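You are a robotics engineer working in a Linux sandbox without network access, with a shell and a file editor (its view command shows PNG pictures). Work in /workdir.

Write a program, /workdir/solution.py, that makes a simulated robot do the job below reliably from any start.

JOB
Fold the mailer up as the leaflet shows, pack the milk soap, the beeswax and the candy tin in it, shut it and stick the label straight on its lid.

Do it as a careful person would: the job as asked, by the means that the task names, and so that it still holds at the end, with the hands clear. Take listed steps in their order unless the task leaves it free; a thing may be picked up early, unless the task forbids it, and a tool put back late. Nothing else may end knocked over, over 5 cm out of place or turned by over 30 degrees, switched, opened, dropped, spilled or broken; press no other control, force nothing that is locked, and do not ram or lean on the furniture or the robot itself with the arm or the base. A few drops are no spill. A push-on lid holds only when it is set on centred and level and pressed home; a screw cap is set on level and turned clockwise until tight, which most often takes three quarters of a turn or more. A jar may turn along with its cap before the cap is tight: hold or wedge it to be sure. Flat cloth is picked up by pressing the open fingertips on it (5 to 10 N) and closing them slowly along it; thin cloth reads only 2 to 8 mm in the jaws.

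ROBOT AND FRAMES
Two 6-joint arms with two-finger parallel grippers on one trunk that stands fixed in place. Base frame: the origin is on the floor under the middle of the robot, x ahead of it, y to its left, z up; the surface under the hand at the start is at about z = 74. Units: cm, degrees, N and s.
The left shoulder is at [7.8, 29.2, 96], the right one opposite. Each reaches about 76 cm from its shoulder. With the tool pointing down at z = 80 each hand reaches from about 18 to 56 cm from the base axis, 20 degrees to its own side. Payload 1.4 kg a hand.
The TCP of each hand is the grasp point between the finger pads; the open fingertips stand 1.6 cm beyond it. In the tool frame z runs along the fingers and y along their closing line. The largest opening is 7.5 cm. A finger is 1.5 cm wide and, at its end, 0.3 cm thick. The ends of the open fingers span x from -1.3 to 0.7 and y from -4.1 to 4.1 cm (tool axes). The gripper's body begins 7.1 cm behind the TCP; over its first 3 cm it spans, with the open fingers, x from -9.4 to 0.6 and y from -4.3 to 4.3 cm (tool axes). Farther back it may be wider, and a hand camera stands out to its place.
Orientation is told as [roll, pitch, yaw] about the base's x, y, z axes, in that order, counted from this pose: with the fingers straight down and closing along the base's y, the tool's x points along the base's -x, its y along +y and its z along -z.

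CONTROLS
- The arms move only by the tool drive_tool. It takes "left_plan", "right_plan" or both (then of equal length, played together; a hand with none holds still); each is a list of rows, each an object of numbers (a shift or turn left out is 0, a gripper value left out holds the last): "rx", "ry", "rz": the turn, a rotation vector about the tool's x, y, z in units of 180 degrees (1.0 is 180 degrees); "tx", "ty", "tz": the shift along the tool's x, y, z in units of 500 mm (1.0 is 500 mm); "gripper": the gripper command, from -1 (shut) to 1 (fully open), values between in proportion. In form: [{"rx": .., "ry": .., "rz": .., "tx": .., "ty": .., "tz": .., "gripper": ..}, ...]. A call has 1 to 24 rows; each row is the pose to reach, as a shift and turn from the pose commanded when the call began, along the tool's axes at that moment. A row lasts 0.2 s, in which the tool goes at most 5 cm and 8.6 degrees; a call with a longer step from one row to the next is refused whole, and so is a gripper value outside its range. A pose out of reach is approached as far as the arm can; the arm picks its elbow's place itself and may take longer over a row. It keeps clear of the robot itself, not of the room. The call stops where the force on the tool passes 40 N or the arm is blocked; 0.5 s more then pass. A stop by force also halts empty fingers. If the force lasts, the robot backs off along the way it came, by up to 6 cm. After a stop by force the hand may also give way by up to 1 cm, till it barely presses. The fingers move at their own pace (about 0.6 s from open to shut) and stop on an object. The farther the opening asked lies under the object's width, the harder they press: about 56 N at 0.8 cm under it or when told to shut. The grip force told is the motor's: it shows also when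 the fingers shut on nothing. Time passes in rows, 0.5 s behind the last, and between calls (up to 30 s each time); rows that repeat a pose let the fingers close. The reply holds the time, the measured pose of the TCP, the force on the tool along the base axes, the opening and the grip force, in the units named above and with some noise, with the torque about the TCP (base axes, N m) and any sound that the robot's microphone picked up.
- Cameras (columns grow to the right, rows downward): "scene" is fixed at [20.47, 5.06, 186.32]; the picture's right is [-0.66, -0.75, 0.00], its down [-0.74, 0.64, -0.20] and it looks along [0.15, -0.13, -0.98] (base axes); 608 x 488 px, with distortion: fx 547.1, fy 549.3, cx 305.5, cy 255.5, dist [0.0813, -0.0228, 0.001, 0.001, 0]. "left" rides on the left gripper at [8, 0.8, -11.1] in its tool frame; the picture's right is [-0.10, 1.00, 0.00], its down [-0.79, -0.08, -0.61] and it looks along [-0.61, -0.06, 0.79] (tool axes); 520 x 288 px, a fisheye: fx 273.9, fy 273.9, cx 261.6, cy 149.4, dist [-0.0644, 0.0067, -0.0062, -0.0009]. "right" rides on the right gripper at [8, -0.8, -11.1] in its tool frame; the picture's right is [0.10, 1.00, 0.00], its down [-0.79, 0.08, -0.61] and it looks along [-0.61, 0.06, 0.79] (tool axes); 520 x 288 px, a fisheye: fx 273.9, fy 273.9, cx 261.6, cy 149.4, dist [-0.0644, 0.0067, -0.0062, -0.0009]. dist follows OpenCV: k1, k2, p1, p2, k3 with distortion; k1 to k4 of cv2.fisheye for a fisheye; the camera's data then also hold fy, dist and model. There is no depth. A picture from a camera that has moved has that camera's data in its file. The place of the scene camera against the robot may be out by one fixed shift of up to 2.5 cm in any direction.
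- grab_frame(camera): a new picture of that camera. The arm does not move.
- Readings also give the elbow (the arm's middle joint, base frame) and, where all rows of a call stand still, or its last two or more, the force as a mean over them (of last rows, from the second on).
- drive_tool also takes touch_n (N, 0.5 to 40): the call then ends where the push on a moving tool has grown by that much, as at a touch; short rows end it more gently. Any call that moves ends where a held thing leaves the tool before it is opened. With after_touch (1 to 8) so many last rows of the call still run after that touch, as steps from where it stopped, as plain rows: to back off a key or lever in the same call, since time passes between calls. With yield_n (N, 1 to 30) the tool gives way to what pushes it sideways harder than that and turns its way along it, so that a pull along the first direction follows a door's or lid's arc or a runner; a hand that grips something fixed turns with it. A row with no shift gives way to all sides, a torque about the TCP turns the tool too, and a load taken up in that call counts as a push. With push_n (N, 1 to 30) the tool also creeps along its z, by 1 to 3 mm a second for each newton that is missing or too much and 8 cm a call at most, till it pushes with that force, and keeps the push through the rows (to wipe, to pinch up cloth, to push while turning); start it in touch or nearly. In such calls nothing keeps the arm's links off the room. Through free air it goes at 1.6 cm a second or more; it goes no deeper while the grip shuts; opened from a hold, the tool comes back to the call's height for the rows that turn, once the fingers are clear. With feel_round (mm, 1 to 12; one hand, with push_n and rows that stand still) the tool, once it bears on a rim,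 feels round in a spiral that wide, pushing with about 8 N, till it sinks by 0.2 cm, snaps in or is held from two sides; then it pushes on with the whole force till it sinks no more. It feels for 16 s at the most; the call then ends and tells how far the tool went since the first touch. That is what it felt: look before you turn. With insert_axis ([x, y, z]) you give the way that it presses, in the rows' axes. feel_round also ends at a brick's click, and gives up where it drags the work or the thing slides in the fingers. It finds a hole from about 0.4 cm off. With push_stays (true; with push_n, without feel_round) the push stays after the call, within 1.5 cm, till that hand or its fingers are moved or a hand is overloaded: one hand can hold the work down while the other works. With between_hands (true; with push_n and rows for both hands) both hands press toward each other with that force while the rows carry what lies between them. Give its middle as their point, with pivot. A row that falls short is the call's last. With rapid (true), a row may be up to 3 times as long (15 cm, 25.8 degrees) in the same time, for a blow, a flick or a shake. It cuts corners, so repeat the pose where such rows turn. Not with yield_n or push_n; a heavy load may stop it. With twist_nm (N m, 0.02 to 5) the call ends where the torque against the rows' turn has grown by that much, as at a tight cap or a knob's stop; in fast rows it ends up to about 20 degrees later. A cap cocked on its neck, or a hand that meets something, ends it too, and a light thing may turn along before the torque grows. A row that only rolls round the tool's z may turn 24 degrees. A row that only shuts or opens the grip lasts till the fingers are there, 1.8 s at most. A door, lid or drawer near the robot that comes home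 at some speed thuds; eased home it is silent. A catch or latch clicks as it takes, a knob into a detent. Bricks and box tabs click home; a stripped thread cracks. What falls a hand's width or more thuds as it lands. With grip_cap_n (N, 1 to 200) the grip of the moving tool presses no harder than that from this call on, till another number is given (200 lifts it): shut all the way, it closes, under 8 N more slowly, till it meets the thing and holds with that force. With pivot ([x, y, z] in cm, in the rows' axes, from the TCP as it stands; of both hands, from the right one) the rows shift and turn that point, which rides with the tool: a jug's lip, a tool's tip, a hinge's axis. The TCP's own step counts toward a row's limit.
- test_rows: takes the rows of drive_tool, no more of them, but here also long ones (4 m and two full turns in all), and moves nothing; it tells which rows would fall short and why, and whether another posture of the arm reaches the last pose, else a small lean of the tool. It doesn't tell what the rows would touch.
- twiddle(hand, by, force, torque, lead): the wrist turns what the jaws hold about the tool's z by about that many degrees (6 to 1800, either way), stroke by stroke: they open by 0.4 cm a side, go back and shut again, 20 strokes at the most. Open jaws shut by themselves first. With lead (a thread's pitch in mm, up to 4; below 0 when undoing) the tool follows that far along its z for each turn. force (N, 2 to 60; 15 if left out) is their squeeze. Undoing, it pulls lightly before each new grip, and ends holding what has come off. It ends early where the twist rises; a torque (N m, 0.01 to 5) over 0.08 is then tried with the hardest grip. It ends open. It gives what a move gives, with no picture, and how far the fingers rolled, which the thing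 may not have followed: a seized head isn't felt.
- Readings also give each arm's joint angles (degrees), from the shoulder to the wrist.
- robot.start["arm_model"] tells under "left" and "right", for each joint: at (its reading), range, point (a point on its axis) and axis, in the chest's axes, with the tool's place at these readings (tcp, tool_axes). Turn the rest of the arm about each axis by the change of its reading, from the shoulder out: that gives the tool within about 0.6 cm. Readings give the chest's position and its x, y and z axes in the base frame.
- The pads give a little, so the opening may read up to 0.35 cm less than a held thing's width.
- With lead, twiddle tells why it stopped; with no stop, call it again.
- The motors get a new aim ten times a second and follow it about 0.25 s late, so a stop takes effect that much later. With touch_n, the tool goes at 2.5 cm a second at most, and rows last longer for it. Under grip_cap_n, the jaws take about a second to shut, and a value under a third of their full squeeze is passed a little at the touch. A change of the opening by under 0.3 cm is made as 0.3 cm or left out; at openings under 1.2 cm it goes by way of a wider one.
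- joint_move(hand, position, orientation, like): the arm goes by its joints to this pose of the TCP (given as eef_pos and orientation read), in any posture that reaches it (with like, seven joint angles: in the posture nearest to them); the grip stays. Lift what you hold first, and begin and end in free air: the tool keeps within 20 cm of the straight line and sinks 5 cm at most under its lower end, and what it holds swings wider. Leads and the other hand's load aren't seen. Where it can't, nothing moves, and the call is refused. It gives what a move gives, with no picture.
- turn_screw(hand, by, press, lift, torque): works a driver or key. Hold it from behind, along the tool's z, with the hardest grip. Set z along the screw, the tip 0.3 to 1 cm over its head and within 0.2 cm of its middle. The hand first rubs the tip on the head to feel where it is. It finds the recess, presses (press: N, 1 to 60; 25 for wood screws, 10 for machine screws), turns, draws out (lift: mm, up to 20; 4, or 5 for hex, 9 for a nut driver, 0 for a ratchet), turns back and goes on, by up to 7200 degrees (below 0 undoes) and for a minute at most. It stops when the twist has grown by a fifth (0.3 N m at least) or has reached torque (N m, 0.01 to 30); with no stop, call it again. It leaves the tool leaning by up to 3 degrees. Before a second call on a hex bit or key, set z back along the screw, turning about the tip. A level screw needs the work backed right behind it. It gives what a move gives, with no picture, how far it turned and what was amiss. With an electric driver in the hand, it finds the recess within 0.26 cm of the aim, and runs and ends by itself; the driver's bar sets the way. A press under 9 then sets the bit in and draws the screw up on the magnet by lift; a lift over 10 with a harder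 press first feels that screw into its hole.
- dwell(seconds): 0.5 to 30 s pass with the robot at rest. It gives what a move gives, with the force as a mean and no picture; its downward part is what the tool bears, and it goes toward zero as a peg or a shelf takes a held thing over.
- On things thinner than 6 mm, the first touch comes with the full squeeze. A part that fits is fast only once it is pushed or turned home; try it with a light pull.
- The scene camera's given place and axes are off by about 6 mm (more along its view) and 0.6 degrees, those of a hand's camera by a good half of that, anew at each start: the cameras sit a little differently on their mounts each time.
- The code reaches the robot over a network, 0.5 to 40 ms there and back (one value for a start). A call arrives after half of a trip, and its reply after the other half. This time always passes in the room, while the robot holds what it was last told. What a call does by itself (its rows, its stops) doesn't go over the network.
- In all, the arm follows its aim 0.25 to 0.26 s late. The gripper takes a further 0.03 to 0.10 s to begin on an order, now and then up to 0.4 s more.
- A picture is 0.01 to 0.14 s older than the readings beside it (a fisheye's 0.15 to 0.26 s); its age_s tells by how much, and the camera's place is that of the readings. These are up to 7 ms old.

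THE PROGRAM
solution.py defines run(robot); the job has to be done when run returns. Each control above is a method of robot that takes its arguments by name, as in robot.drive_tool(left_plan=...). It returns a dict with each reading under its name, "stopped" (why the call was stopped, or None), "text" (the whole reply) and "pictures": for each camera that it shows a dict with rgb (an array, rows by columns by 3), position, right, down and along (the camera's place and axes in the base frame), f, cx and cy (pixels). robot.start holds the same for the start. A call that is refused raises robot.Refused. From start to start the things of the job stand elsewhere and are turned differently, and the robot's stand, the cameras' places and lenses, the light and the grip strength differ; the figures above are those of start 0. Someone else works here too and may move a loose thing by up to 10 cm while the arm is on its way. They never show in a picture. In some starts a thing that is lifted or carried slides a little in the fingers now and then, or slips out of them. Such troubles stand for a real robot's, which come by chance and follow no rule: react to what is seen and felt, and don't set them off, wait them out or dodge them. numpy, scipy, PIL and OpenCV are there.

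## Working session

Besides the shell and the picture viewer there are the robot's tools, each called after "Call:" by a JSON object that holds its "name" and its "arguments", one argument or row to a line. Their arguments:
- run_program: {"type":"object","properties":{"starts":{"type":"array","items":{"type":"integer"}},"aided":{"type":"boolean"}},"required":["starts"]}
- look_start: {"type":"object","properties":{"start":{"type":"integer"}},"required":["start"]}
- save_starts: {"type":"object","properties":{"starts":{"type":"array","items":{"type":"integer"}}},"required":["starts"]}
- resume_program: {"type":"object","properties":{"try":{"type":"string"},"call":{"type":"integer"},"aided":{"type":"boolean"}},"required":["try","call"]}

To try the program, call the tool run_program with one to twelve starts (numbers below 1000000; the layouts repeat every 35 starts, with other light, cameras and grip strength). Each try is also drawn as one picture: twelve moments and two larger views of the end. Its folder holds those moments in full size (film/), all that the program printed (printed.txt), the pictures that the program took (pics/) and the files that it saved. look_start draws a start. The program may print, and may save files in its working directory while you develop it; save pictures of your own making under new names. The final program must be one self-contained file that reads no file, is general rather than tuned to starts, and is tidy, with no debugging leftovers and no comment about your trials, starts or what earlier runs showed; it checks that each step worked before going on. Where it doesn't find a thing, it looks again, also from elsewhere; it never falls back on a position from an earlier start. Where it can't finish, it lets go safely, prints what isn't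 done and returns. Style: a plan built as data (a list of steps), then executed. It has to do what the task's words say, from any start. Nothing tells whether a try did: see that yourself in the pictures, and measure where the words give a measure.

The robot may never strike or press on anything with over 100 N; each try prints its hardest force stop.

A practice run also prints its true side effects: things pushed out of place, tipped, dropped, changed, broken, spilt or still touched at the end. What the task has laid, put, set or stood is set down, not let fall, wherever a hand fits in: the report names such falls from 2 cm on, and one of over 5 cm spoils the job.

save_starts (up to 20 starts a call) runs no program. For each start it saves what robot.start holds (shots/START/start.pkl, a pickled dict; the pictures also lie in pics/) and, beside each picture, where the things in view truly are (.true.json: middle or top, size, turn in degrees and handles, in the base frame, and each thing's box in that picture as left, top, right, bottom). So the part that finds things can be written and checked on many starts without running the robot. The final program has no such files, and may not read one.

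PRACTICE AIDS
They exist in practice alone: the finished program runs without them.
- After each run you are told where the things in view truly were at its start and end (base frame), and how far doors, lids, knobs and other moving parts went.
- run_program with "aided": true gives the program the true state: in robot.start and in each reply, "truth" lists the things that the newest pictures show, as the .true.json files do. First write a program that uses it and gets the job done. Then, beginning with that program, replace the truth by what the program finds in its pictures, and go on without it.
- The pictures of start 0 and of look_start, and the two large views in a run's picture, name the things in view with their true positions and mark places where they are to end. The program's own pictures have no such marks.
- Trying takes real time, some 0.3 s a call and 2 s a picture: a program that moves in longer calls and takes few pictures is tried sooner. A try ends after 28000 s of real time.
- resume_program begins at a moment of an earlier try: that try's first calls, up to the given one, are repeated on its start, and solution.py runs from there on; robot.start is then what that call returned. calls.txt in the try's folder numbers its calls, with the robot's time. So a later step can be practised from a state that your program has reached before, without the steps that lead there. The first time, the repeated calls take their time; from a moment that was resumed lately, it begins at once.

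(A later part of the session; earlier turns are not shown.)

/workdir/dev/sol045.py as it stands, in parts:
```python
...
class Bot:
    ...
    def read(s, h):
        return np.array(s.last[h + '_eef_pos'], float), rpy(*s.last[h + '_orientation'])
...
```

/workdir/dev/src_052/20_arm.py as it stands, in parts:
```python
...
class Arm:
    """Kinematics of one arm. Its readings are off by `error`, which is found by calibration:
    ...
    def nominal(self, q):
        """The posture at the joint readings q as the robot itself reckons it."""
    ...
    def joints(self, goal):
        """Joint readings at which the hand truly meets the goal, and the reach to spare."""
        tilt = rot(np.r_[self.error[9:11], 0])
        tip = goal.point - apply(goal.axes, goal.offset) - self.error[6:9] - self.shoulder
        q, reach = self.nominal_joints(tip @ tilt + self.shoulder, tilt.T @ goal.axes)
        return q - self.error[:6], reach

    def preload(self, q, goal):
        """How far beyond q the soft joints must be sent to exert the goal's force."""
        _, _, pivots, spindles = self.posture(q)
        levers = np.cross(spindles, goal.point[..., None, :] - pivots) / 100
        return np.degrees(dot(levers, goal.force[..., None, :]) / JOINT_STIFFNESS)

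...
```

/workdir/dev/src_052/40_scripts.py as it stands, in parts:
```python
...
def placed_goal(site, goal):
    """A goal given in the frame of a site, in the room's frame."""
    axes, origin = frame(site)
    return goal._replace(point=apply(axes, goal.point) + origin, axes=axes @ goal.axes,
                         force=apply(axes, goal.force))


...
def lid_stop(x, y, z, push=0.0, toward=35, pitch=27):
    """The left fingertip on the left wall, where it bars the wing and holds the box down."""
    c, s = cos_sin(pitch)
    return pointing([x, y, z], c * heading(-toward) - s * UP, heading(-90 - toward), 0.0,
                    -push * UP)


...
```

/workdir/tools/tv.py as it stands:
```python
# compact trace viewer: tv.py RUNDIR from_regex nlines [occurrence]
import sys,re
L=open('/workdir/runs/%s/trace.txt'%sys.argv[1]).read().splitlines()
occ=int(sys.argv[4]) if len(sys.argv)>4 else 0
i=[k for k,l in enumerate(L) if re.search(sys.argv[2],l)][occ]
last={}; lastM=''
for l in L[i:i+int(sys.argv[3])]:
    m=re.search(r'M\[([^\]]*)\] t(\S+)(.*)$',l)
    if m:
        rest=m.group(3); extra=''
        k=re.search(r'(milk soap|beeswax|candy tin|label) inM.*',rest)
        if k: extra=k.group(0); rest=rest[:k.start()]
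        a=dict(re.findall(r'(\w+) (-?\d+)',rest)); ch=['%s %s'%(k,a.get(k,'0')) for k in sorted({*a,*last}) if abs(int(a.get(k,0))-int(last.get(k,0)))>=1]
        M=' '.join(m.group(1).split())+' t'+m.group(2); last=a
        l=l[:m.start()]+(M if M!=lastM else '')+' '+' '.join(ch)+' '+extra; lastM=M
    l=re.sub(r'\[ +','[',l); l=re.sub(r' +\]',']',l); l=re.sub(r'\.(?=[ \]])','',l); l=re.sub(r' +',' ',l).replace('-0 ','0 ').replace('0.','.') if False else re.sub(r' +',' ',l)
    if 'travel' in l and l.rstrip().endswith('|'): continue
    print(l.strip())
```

```bash
cd /workdir; for s in 15 17 21 22; do echo == $s; python3 tools/tv.py 052_start$s "held thing" 1 >/dev/null; n=$(grep -n "held thing" runs/052_start$s/trace.txt | head -1 | cut -d: -f1); sed -n "$((n-4)),$((n+6))p" runs/052_start$s/trace.txt | cut -c1-90 | sed 's/  */ /g'; done; ls runs/052_start15; sed -n 476,482p runs/052_start15/calls.txt | cut -c1-300; cat > /tmp/a.py <<'E'
exec(open('tools/lib.py').read())
a=Arm('left'); g=placed_goal(np.array([45,-0.5,-3.]), lid_stop(-3.5,6.9,6.4,12)); q=a.joints(g)[0]
print(a.nominal(q+a.preload(q,g)).tip-a.nominal(q).tip)
E
python3 /tmp/a.py
```

```text
== 15
1065 #475 r [-6.1 0. 11.6] err[ 0.2 -0.5 -0.1] F[-4 -1 3] w5.7 g1 | M[44.8 -0.5 -2. 
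1066 #476 r [-5.2 -0. 10.8] err[ 0.6 -0.5 -0.3] F[-1 2 3] w5.44 g1 | M[44.8 -0.5 -2.
1068 #477 r [-4. 0. 10.4] err[ 0.4 -0.4 0.3] F[-2 0 2] w4.67 g1 | M[44.8 -0.5 -2.
1069 #478 r [-1.3 -0.1 11.9] err[0. 0. 0.] F[-1 0 1] w4.0 g1 | M[45. -0.5 -3. ] t0 b
1069 #478 TROUBLE stopped in row 2 (right hand): the held thing left the tool; the command
1071 #480 l [-3.5 6.7 7. ] err[ 0.1 -0.2 0.3] F[-2 1 3] w1.15 g0 | M[45. -0.5 -3.
1072 #481 l [-7.9 9.8 10.6] err[-0.3 0.2 -0.8] F[ 0 -1 -3] w1.22 g0 | M[45. -0.5 -2.
1079 #483 travel l [21.6 45.6 99. ] | M[45. -0.5 -2. ] t0 back 90 front 90 Lbe 90 Lfe 
1081 #485 r [-1.3 -0.1 11.9] err[0.2 0.1 0.1] F[-1 -1 2] w5.22 g0 | M[45.3 -0.5 -2. ] 
1083 #486 r [-3.2 -2.6 18. ] err[-0.4 -0.2 -0.7] F[ 0 1 -1] w5.22 g0 | M[45.3 -0.6 -2.
1090 #488 travel r [ 21.6 -45.6 99. ] | M[45.3 -0.6 -2. ] t0 back 90 front 90 Lbe 90 L
== 17
1092 #475 r [-6.1 0. 11.6] err[ 0.2 -0.5 -0.3] F[-5 -2 3] w5.91 g2 | M[44.4 1.2 -1.
1093 #476 r [-5.2 -0. 10.8] err[ 0.4 -0.4 -0.2] F[-2 0 3] w5.52 g1 | M[44.4 1.2 -1.
1094 #477 r [-4. -0. 10.4] err[ 0.4 -0.4 0.2] F[-1 0 2] w4.48 g1 | M[44.4 1.2 -1.
1096 #478 r [-1.3 -0.1 11.7] err[0. 0. 0.] F[ 1 -1 2] w4.0 g1 | M[44.6 1.2 -1. ] t0 b
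1096 #478 TROUBLE stopped in row 2 (right hand): the held thing left the tool; the command
1097 #480 l [-3.5 6.6 6.9] err[ 0.2 -0.2 0.5] F[-2 1 1] w1.15 g0 | M[44.6 1.2 -1.
1099 #481 l [-7.9 9.8 10.5] err[-0. 0.1 -0.4] F[ 1 -1 -2] w1.2 g0 | M[44.6 1.2 -1. 
1106 #483 travel l [21.6 45.6 99. ] | M[44.6 1.2 -1. ] t0 back 90 front 90 Lbe 90 Lfe 
1108 #485 r [-1.3 -0.1 11.7] err[0.2 0.1 0.2] F[1 0 2] w5.24 g2 | M[44.8 1.2 -1. ] t0 
1110 #486 r [-3.2 -2.6 17.8] err[-0.3 -0.1 -0.6] F[ 1 1 -1] w5.21 g0 | M[44.6 0.8 -1.
1116 #488 travel r [ 21.6 -45.6 99. ] | M[44.6 0.8 -1. ] t0 back 90 front 90 Lbe 90 L
== 21
 898 #431 r [-6.1 0. 11.6] err[ 0.5 -0.4 -0.4] F[-5 -1 3] w5.92 g2 | M[43.7 -1. -1.
 899 #432 r [-5.2 0. 10.8] err[ 0.5 -0.4 -0.2] F[-1 0 2] w5.65 g1 | M[43.7 -1. -1.
 900 #433 r [-4. 0. 10.4] err[ 0.6 -0.3 0.3] F[-1 0 1] w4.72 g1 | M[43.7 -1. -1.
 902 #434 r [-0.9 -0.1 11.8] err[0. 0. 0.] F[1 1 1] w3.82 g2 | M[43.9 -1. -1. ] t0 bac
 902 #434 TROUBLE stopped in row 2 (right hand): the held thing left the tool; the command
 903 #436 l [-3.3 6.8 7.1] err[ 0.1 -0.1 0.3] F[-2 2 2] w1.13 g0 | M[44. -1. -1.] 
 905 #437 l [-7.8 10. 10.6] err[-0.2 0.3 -0.7] F[ 1 0 -4] w1.2 g0 | M[44. -0.9 -1. 
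 912 #439 travel l [21.6 45.6 99. ] | M[44. -0.9 -1. ] t0 back 90 front 90 Lbe 90 Lfe 
 914 #441 r [-0.9 -0.1 11.8] err[0. 0.1 0. ] F[0 0 0] w5.12 g1 | M[44.3 -0.9 -1. ] t0 
 916 #442 r [-2.9 -2.6 17.9] err[-0.3 0. -0.7] F[ 0 0 -1] w5.1 g0 | M[44.3 -1. -1. 
 922 #444 travel r [ 21.6 -45.6 99. ] | M[44.3 -1. -1. ] t0 back 90 front 90 Lbe 90 L
== 22
 906 #412 r [-6.1 0. 11.6] err[ 0.6 -0.6 -0.6] F[-4 -2 2] w5.98 g1 | M[44. -0.4 0.
 907 #413 r [-5.2 -0. 10.8] err[ 0.8 -0.5 -0.4] F[-1 1 2] w5.49 g0 | M[44. -0.4 0.
 908 #414 r [-4. -0. 10.4] err[ 0.8 -0.4 0.1] F[-1 0 3] w4.65 g1 | M[44. -0.4 0.
 910 #415 r [-0.9 -0.2 11.6] err[0. 0. 0.] F[1 0 1] w3.85 g2 | M[44.1 -0.4 -1. ] t0 bac
 910 #415 TROUBLE stopped in row 2 (right hand): the held thing left the tool; the command
 911 #417 l [-3.5 6.7 6.7] err[ 0.2 -0.1 0.4] F[-3 2 3] w1.15 g0 | M[44.1 -0.4 -1.
 913 #418 l [-7.9 9.8 10.3] err[-0.1 0.1 -0.4] F[ 1 -1 -2] w1.19 g0 | M[44.1 -0.4 -1.
 920 #420 travel l [21.6 45.6 99. ] | M[44.1 -0.4 -1. ] t0 back 90 front 90 Lbe 90 Lfe 
 922 #422 r [-0.9 -0.2 11.6] err[-0.1 0.2 0. ] F[ 0 -1 1] w5.08 g0 | M[44.3 -0.4 -1.
 923 #423 r [-2.9 -2.7 17.6] err[-0.5 -0.1 -0.6] F[-1 1 -1] w5.08 g0 | M[44.1 -0.7 -1.
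 930 #425 travel r [ 21.6 -45.6 99. ] | M[44.1 -0.7 -1. ] t0 back 90 front 90 Lbe 90 L
calls.txt
film
film.png
log.pkl
pics
printed.txt
solution.py
trace.txt
476 1066.3 s drive_tool
477 1067.5 s drive_tool
478 1069.0 s drive_tool
479 1069.0 s grab_frame
480 1070.6 s drive_tool
481 1072.2 s drive_tool
482 1077.7 s drive_tool
[-5.51  3.07 -7.99]
```

```bash
cd /workdir; grep -h "left the tool" runs/049*/trace.txt runs/052*/trace.txt | cut -c1-100; grep -n "label" runs/052_start20/trace.txt | cut -c1-120 | head -20; python3 tools/tv.py 052_start20 "STEP 25" 40; ls runs/052_start18/pics | tail -50 | grep -v json; cat tools/pics.py
```

```text
 605 #272 TROUBLE stopped in row 3 (right hand): the held thing left the tool; the commanded pose is
1069 #478 TROUBLE stopped in row 2 (right hand): the held thing left the tool; the commanded pose is
1096 #478 TROUBLE stopped in row 2 (right hand): the held thing left the tool; the commanded pose is
 902 #434 TROUBLE stopped in row 2 (right hand): the held thing left the tool; the commanded pose is
 910 #415 TROUBLE stopped in row 2 (right hand): the held thing left the tool; the commanded pose is
 802 #348 TROUBLE stopped in row 1 (left hand): the held thing left the tool; the commanded pose is 
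 883 #403 TROUBLE stopped in row 4 (left hand): the held thing left the tool; the commanded pose is 
1:   0 #0 STEP 0 find the blank, the items and the label
4:  10 #5  SEEN label scene [ 48.7 -22.2  37. ] d [-0.2  0.8 -1. ]
409: 976 #444 STEP 25 stick the label on the lid
412: 978 #446  SEEN label scene [ 48.7 -22.3  36. ] d [-0.2  0.7 -2. ]
419:1003 #457 STEP 25 stick the label on the lid
422:1005 #459  SEEN label scene [ 48.7 -22.3  36. ] d [-0.2  0.7 -2. ]
424:1014 #463  SEEN label right [ 48.6 -22.3  38.5] d [-0.3  0.7  0.5]
429:1030 #469    r [-2.9 -0.   7.6] err[-0.1 -0.   0.1] F[0 0 2] w0.0 g40 | M[41.5  1.6  1. ] t0 back 91 front 89 Lbe 90
431:1039 #472    l [3.  0.  7.6] err[-0.1 -0.1  0.1] F[1 0 0] w0.0 g40 | M[41.5  1.6  1. ] t0 back 91 front 89 Lbe 90 Lf
432:1041 #473    l [3.  0.  6.6] err[-0.1 -0.1  0.5] F[0 1 9] w0.0 g40 | M[41.5  1.6  1. ] t0 back 91 front 89 Lbe 90 Lf
433:1042 #474    r [-2.6  0.   8.1] err[-0.2 -0.2 -0.3] F[-1  0 -2] w1.29 g0 | M[41.5  1.6  1. ] t0 back 91 front 89 Lbe
434:1044 #475    r [-7.1 -0.   8.1] err[-0.2  0.1 -0.3] F[ 1  1 -1] w1.29 g0 | M[41.5  1.6  1. ] t0 back 91 front 89 Lbe
435:1045 #476    r [-8.6  0.  12.1] err[-0.   0.1 -0.2] F[ 1  0 -1] w1.29 g0 | M[41.5  1.6  1. ] t0 back 91 front 89 Lbe
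437:1053 #479    l [3.  0.  8.6] err[-0.5  0.  -0.6] F[ 0  1 -1] w0.0 g40 | M[41.5  1.6  1. ] t0 back 91 front 89 Lbe 90
438:1053 #479 STEP 26 press the label down
451:1092 #493 END M[41.5  1.6  1. ] t0 back 91 front 89 Lbe 90 Lfe 90 Li 86 Lo 90 Lt 93 Lw 89 lid 92 Rbe 90 Rfe 90 Ri 90
976 #444 STEP 25 stick the label on the lid
978 #445 travel r [7.9 -51.9 99] | 41.5 1.6 1 t0 Lbe 90 Lfe 90 Li 86 Lo 90 Lt 93 Lw 89 Rbe 90 Rfe 90 Ri 90 Ro 90 Rt 89 Rw 89 back 91 front 89 lid 91 tuck 88
978 #446 LOOK [41.3 2.1 1.3] | d [-0.2 0.5 0.3]
978 #446 SEEN label scene [48.7 -22.3 36] d [-0.2 0.7 -2]
988 #448 TROUBLE right hand out of reach, approached as far as the arm can: row 10 (row 10: joint 6 at its end (1 is at the shoulder); short by 0.3 cm and 2.0 degrees) |
990 #451 r [3.2 -27.6 15.2] err[-0 0.1 -0.1] F[1 1 0] w4.12 g0 |
992 #452 r [2 -28.5 22] err[-0.2 0.2 -0.6] F[0 0 -2] w4.12 g0 |
1003 #457 LOOK [41.3 2.1 1.2] | d [-0.2 0.5 0.2]
1003 #457 STEP 25 stick the label on the lid
1005 #459 LOOK [41.3 2.2 1.3] | d [-0.2 0.6 0.3]
1005 #459 SEEN label scene [48.7 -22.3 36] d [-0.2 0.7 -2]
1014 #463 SEEN label right [48.6 -22.3 38.5] d [-0.3 0.7 0.5]
1017 #464 r [4.4 -26.4 7.5] err[-0.3 -0 -0.1] F[0 0 1] w2.9 g0 |
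1019 #465 r [4.4 -26.4 7.5] err[-0.6 -0.4 -0.2] F[0 -1 1] w0.0 g40 |
1022 #466 r [2.4 -28 16.5] err[-0.4 -0.2 -0.3] F[0 0 -2] w0.0 g41 |
1030 #469 r [-2.9 -0 7.6] err[-0.1 -0 0.1] F[0 0 2] w0.0 g40 | label inM [7 -24.7 7.5] yaw 37 tilt 0
1039 #472 l [3 0 7.6] err[-0.1 -0.1 0.1] F[1 0 0] w0.0 g40 | label inM [7 -24.7 7.5] yaw 37 tilt 0
1041 #473 l [3 0 6.6] err[-0.1 -0.1 0.5] F[0 1 9] w0.0 g40 | label inM [7 -24.7 7.5] yaw 37 tilt 0
1042 #474 r [-2.6 0 8.1] err[-0.2 -0.2 -0.3] F[-1 0 -2] w1.29 g0 | label inM [7 -24.7 7.5] yaw 37 tilt 0
1044 #475 r [-7.1 -0 8.1] err[-0.2 0.1 -0.3] F[1 1 -1] w1.29 g0 | label inM [7 -24.7 7.5] yaw 37 tilt 0
1045 #476 r [-8.6 0 12.1] err[-0 0.1 -0.2] F[1 0 -1] w1.29 g0 | label inM [7 -24.7 7.5] yaw 37 tilt 0
1053 #479 l [3 0 8.6] err[-0.5 0 -0.6] F[0 1 -1] w0.0 g40 | label inM [7 -24.7 7.5] yaw 37 tilt 0
1053 #479 STEP 26 press the label down
1059 #482 LOOK [41.3 2.1 1.3] | d [-0.2 0.5 0.3]
1069 #485 l [2 -2.2 7.9] err[-0.5 0.2 -0.4] F[2 -2 -1] w3.4 g0 |
1072 #486 l [2 0 7.9] err[-0.2 0.2 -0.3] F[-1 0 -2] w3.4 g0 |
1075 #487 l [2 2.2 7.9] err[-0.4 0.1 -0.5] F[2 -1 -2] w3.4 g0 | lid 92
1080 #488 l [-2 -2.2 7.9] err[-0.4 0 -0.4] F[3 -2 0] w3.4 g0 |
1083 #489 l [-2 -0 7.9] err[-0.2 0.1 -0.5] F[0 -1 -2] w3.4 g0 |
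1086 #490 l [-2 2.2 7.9] err[-0.1 0.1 -0.1] F[1 -1 -1] w3.4 g0 |
1086 #491 l [-2 2.2 10.6] err[0.1 -0.1 0] F[0 0 -1] w3.4 g0 |
354_left.png
360_scene.png
371_scene.png
375_left.png
381_scene.png
392_scene.png
396_left.png
402_scene.png
411_scene.png
416_scene.png
457_right.png
460_scene.png
462_scene.png
466_right.png
469_scene.png
477_scene.png
479_scene.png
483_right.png
486_scene.png
494_scene.png
496_scene.png
500_right.png
505_scene.png
519_scene.png
531_scene.png
exec(open('/workdir/tools/lib.py').read())
from PIL import Image
ims=[Image.open(pic_path(r,c)).convert('RGB') for r,c in eval(sys.argv[1])]
W=max(i.width for i in ims);H=max(i.height for i in ims); cols=int(sys.argv[2]) if len(sys.argv)>2 else 3
o=Image.new('RGB',(W*cols,H*((len(ims)-1)//cols+1)))
for k,i in enumerate(ims): o.paste(i,(k%cols*W,k//cols*H))
o.save('/workdir/dev/v.jpg',quality=85)
```

```bash
cd /workdir; python3 tools/pics.py "[('052_start18',431),('052_start18',448),('052_start18',465),('052_start20',463),('052_start18',423),('052_start14',457)]" 3; cat tools/lib.py | head -60
```

```text
import pickle,glob,json,sys,time,os
for _f in sorted(glob.glob('/workdir/src/[0-9]*.py')): exec(compile(open(_f).read(),_f,'exec'))
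np.set_printoptions(precision=2,suppress=True,linewidth=200)
EDGE=dict(enumerate([20.5,15,26.5,30,18,15.5,20.5,19.5,25.5,15.5,17.5,20.5,29,21,19,15.5,34.5,16,19.5,30.5,25,30,25.5,20.5,28.5,14.5,35.5,19.5,18.5,31,30,29.5,29.5,14,25]))
RIGHT=dict(enumerate([-70,-70,-57,-66,-65,-60,-62,-66,-61,-72,-60,-66,-54,-56,-65,-63,-55,-62,-57,-61,-57,-71,-62,-60,-75,-72,-65,-60,-63,-76,-76,-75,-58,-55,-60]))
def truth(s):
    T={}
    for c in ['scene','left','right']:
        for t in json.load(open(f'/workdir/shots/{s}/pics/000_{c}.true.json'))['things']: T[t['name']]=t
    return T
def start(s): return pickle.load(open(f'/workdir/shots/{s}/start.pkl','rb'))
def tsite(t,d=90): return np.array([*t['centre'][:2],wrap(t['yaw']+d)])
def troom(s):
    r=Room(); d=start(s)['pictures']['scene']; P=Picture(d,*camera_pose(d)); find_table(P,r); find_leaflet(P,r,tsite(truth(s)['mailer'])); r.label=tsite(truth(s)['label']); return r
def reading(L,h):
    axes=Rotation.from_euler('xyz',L[h+'_orientation'],degrees=True).as_matrix()@LEVEL; return np.array(L[h+'_eef_pos'])+1.6*axes[:,2],axes
def seat(arm,h,s):
    S=start(s); tip,axes=reading(S,h); p,R=camera_pose(S['pictures'][h]); arm.seat,arm.seat_axes=(p-tip)@axes,axes.T@R
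ERR=np.array([1,1.3,1.3,2.8,1,2.8,.8,.4,.4,.3,.6,.4,.2,.4,.3,.2,.1])
def randerr(r,seed):
    g=np.random.default_rng(seed)
    for h in HANDS: r.arms[h].error=g.normal(size=17)*ERR*(1 if h=='right' else .6); r.arms[h].error[10]-=.5
    return r
def scene(s):
    d=start(s)['pictures']['scene']; P=Picture(d,*camera_pose(d)); r=Room(); find_table(P,r); P.keep_to_table(r)
    site,pose,n=seat_scene_camera(P,find_blank(P)[0]); P=Picture(d,*pose); find_table(P,r); find_leaflet(P,r,site); P.keep_to_table(r); T=tsite(truth(s)['mailer'])
    def tog(t):
        p=(np.r_[t[:2],74]-frame(T)[1])@frame(T)[0]; return np.r_[at_site(site,p[None])[0,:2],t[2]+wrap(site[2]-T[2])]
    return P,r,site,tog
def load(run):
    log,states=pickle.load(open(f'/workdir/runs/{run}/log.pkl','rb')); return log,{k:pickle.loads(v) for k,v in states.items()}
def room_of(S):
    r=Room(); vars(r).update(S['room'])
    if r.site is not None: r.place_mailer(r.site,r.angles)
    for h,a in r.arms.items(): a.error,a.seat,a.seat_axes=S['arms'][h]
    return r
def picture_of(run,e,pose=None):
    from PIL import Image
    n,cam,d=e['pic']; d=dict(d,rgb=np.array(Image.open(f'/workdir/runs/{run}/pics/{n:03d}_{cam}.png').convert('RGB')))
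    return Picture(d,*(pose or e.get('pose') or e['state']['rig']['scene_pose']))
def ghull(r,h,g): a=r.arms[h]; return a.hull(a.posture(a.joints(g)[0]),g.width)
def pic_path(run,call):
    calls=[int(l.split()[0]) for l in open(f'/workdir/runs/{run}/calls.txt') if 'grab_frame' in l]
    files=sorted((f for f in glob.glob(f'/workdir/runs/{run}/pics/*.png') if '/000_' not in f),key=lambda f:int(os.path.basename(f).split('_')[0]))
    return files[calls.index(call)-len(calls)]
def picture_of(run,e,pose=None):
    from PIL import Image
    n,cam,d=e['pic']; d=dict(d,rgb=np.array(Image.open(pic_path(run,n)).convert('RGB')))
    return Picture(d,*(pose or e.get('pose') or e['state']['rig']['scene_pose']))Traceback (most recent call last):
  File "/workdir/tools/pics.py", line 3, in <module>
    ims=[Image.open(pic_path(r,c)).convert('RGB') for r,c in eval(sys.argv[1])]
                    ~~~~~~~~^^^^^
  File "<string>", line 45, in pic_path
ValueError: 423 is not in list
```

View /workdir/dev/v.jpg

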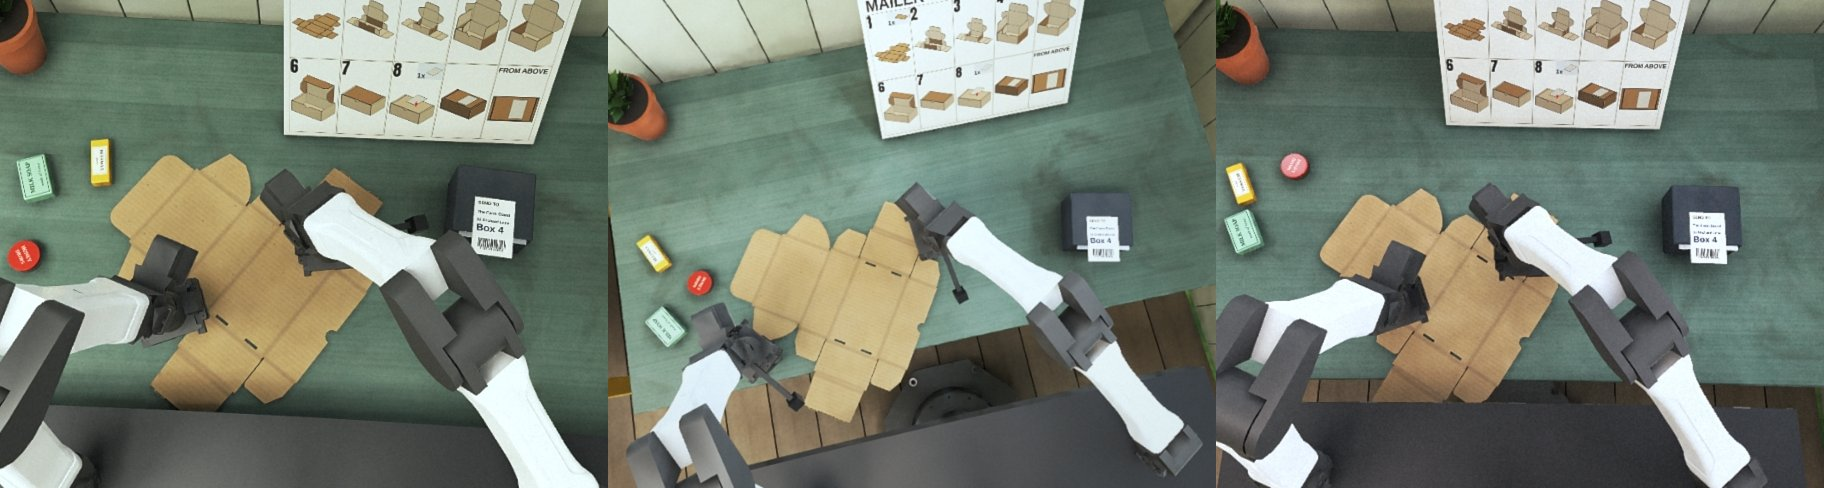

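```bash
cd /workdir; grep -n grab_frame runs/052_start18/calls.txt | tail -16 | cut -d: -f2 | tr '\n' ';'; echo; grep grab_frame runs/052_start14/calls.txt | awk '$1>450' | head -4 | tr '\n' ';';  python3 tools/pics.py "[('052_start18',431),('052_start18',448),('052_start18',465),('052_start20',463),('052_start18',422),('052_start14',456)]" 3
```

```text
382 820.3 s grab_frame;422 892.0 s grab_frame;425 898.9 s grab_frame;427 901.0 s grab_frame;431 911.7 s grab_frame;434 915.5 s grab_frame;442 929.4 s grab_frame;444 931.4 s grab_frame;448 941.1 s grab_frame;451 949.3 s grab_frame;459 964.4 s grab_frame;461 966.5 s grab_frame;465 976.1 s grab_frame;470 987.3 s grab_frame;484 1021.3 s grab_frame;496 1055.4 s grab_frame;
457 1018.9 s grab_frame;459 1023.1 s grab_frame;460 1023.2 s grab_frame;464 1027.1 s grab_frame;Traceback (most recent call last):
  File "/workdir/tools/pics.py", line 3, in <module>
    ims=[Image.open(pic_path(r,c)).convert('RGB') for r,c in eval(sys.argv[1])]
                    ~~~~~~~~^^^^^
  File "<string>", line 45, in pic_path
ValueError: 456 is not in list
```

```bash
cd /workdir; python3 tools/pics.py "[('052_start18',431),('052_start18',465),('052_start20',463),('052_start18',434),('052_start18',422),('052_start14',457)]" 3
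```

```text
(no output)
```

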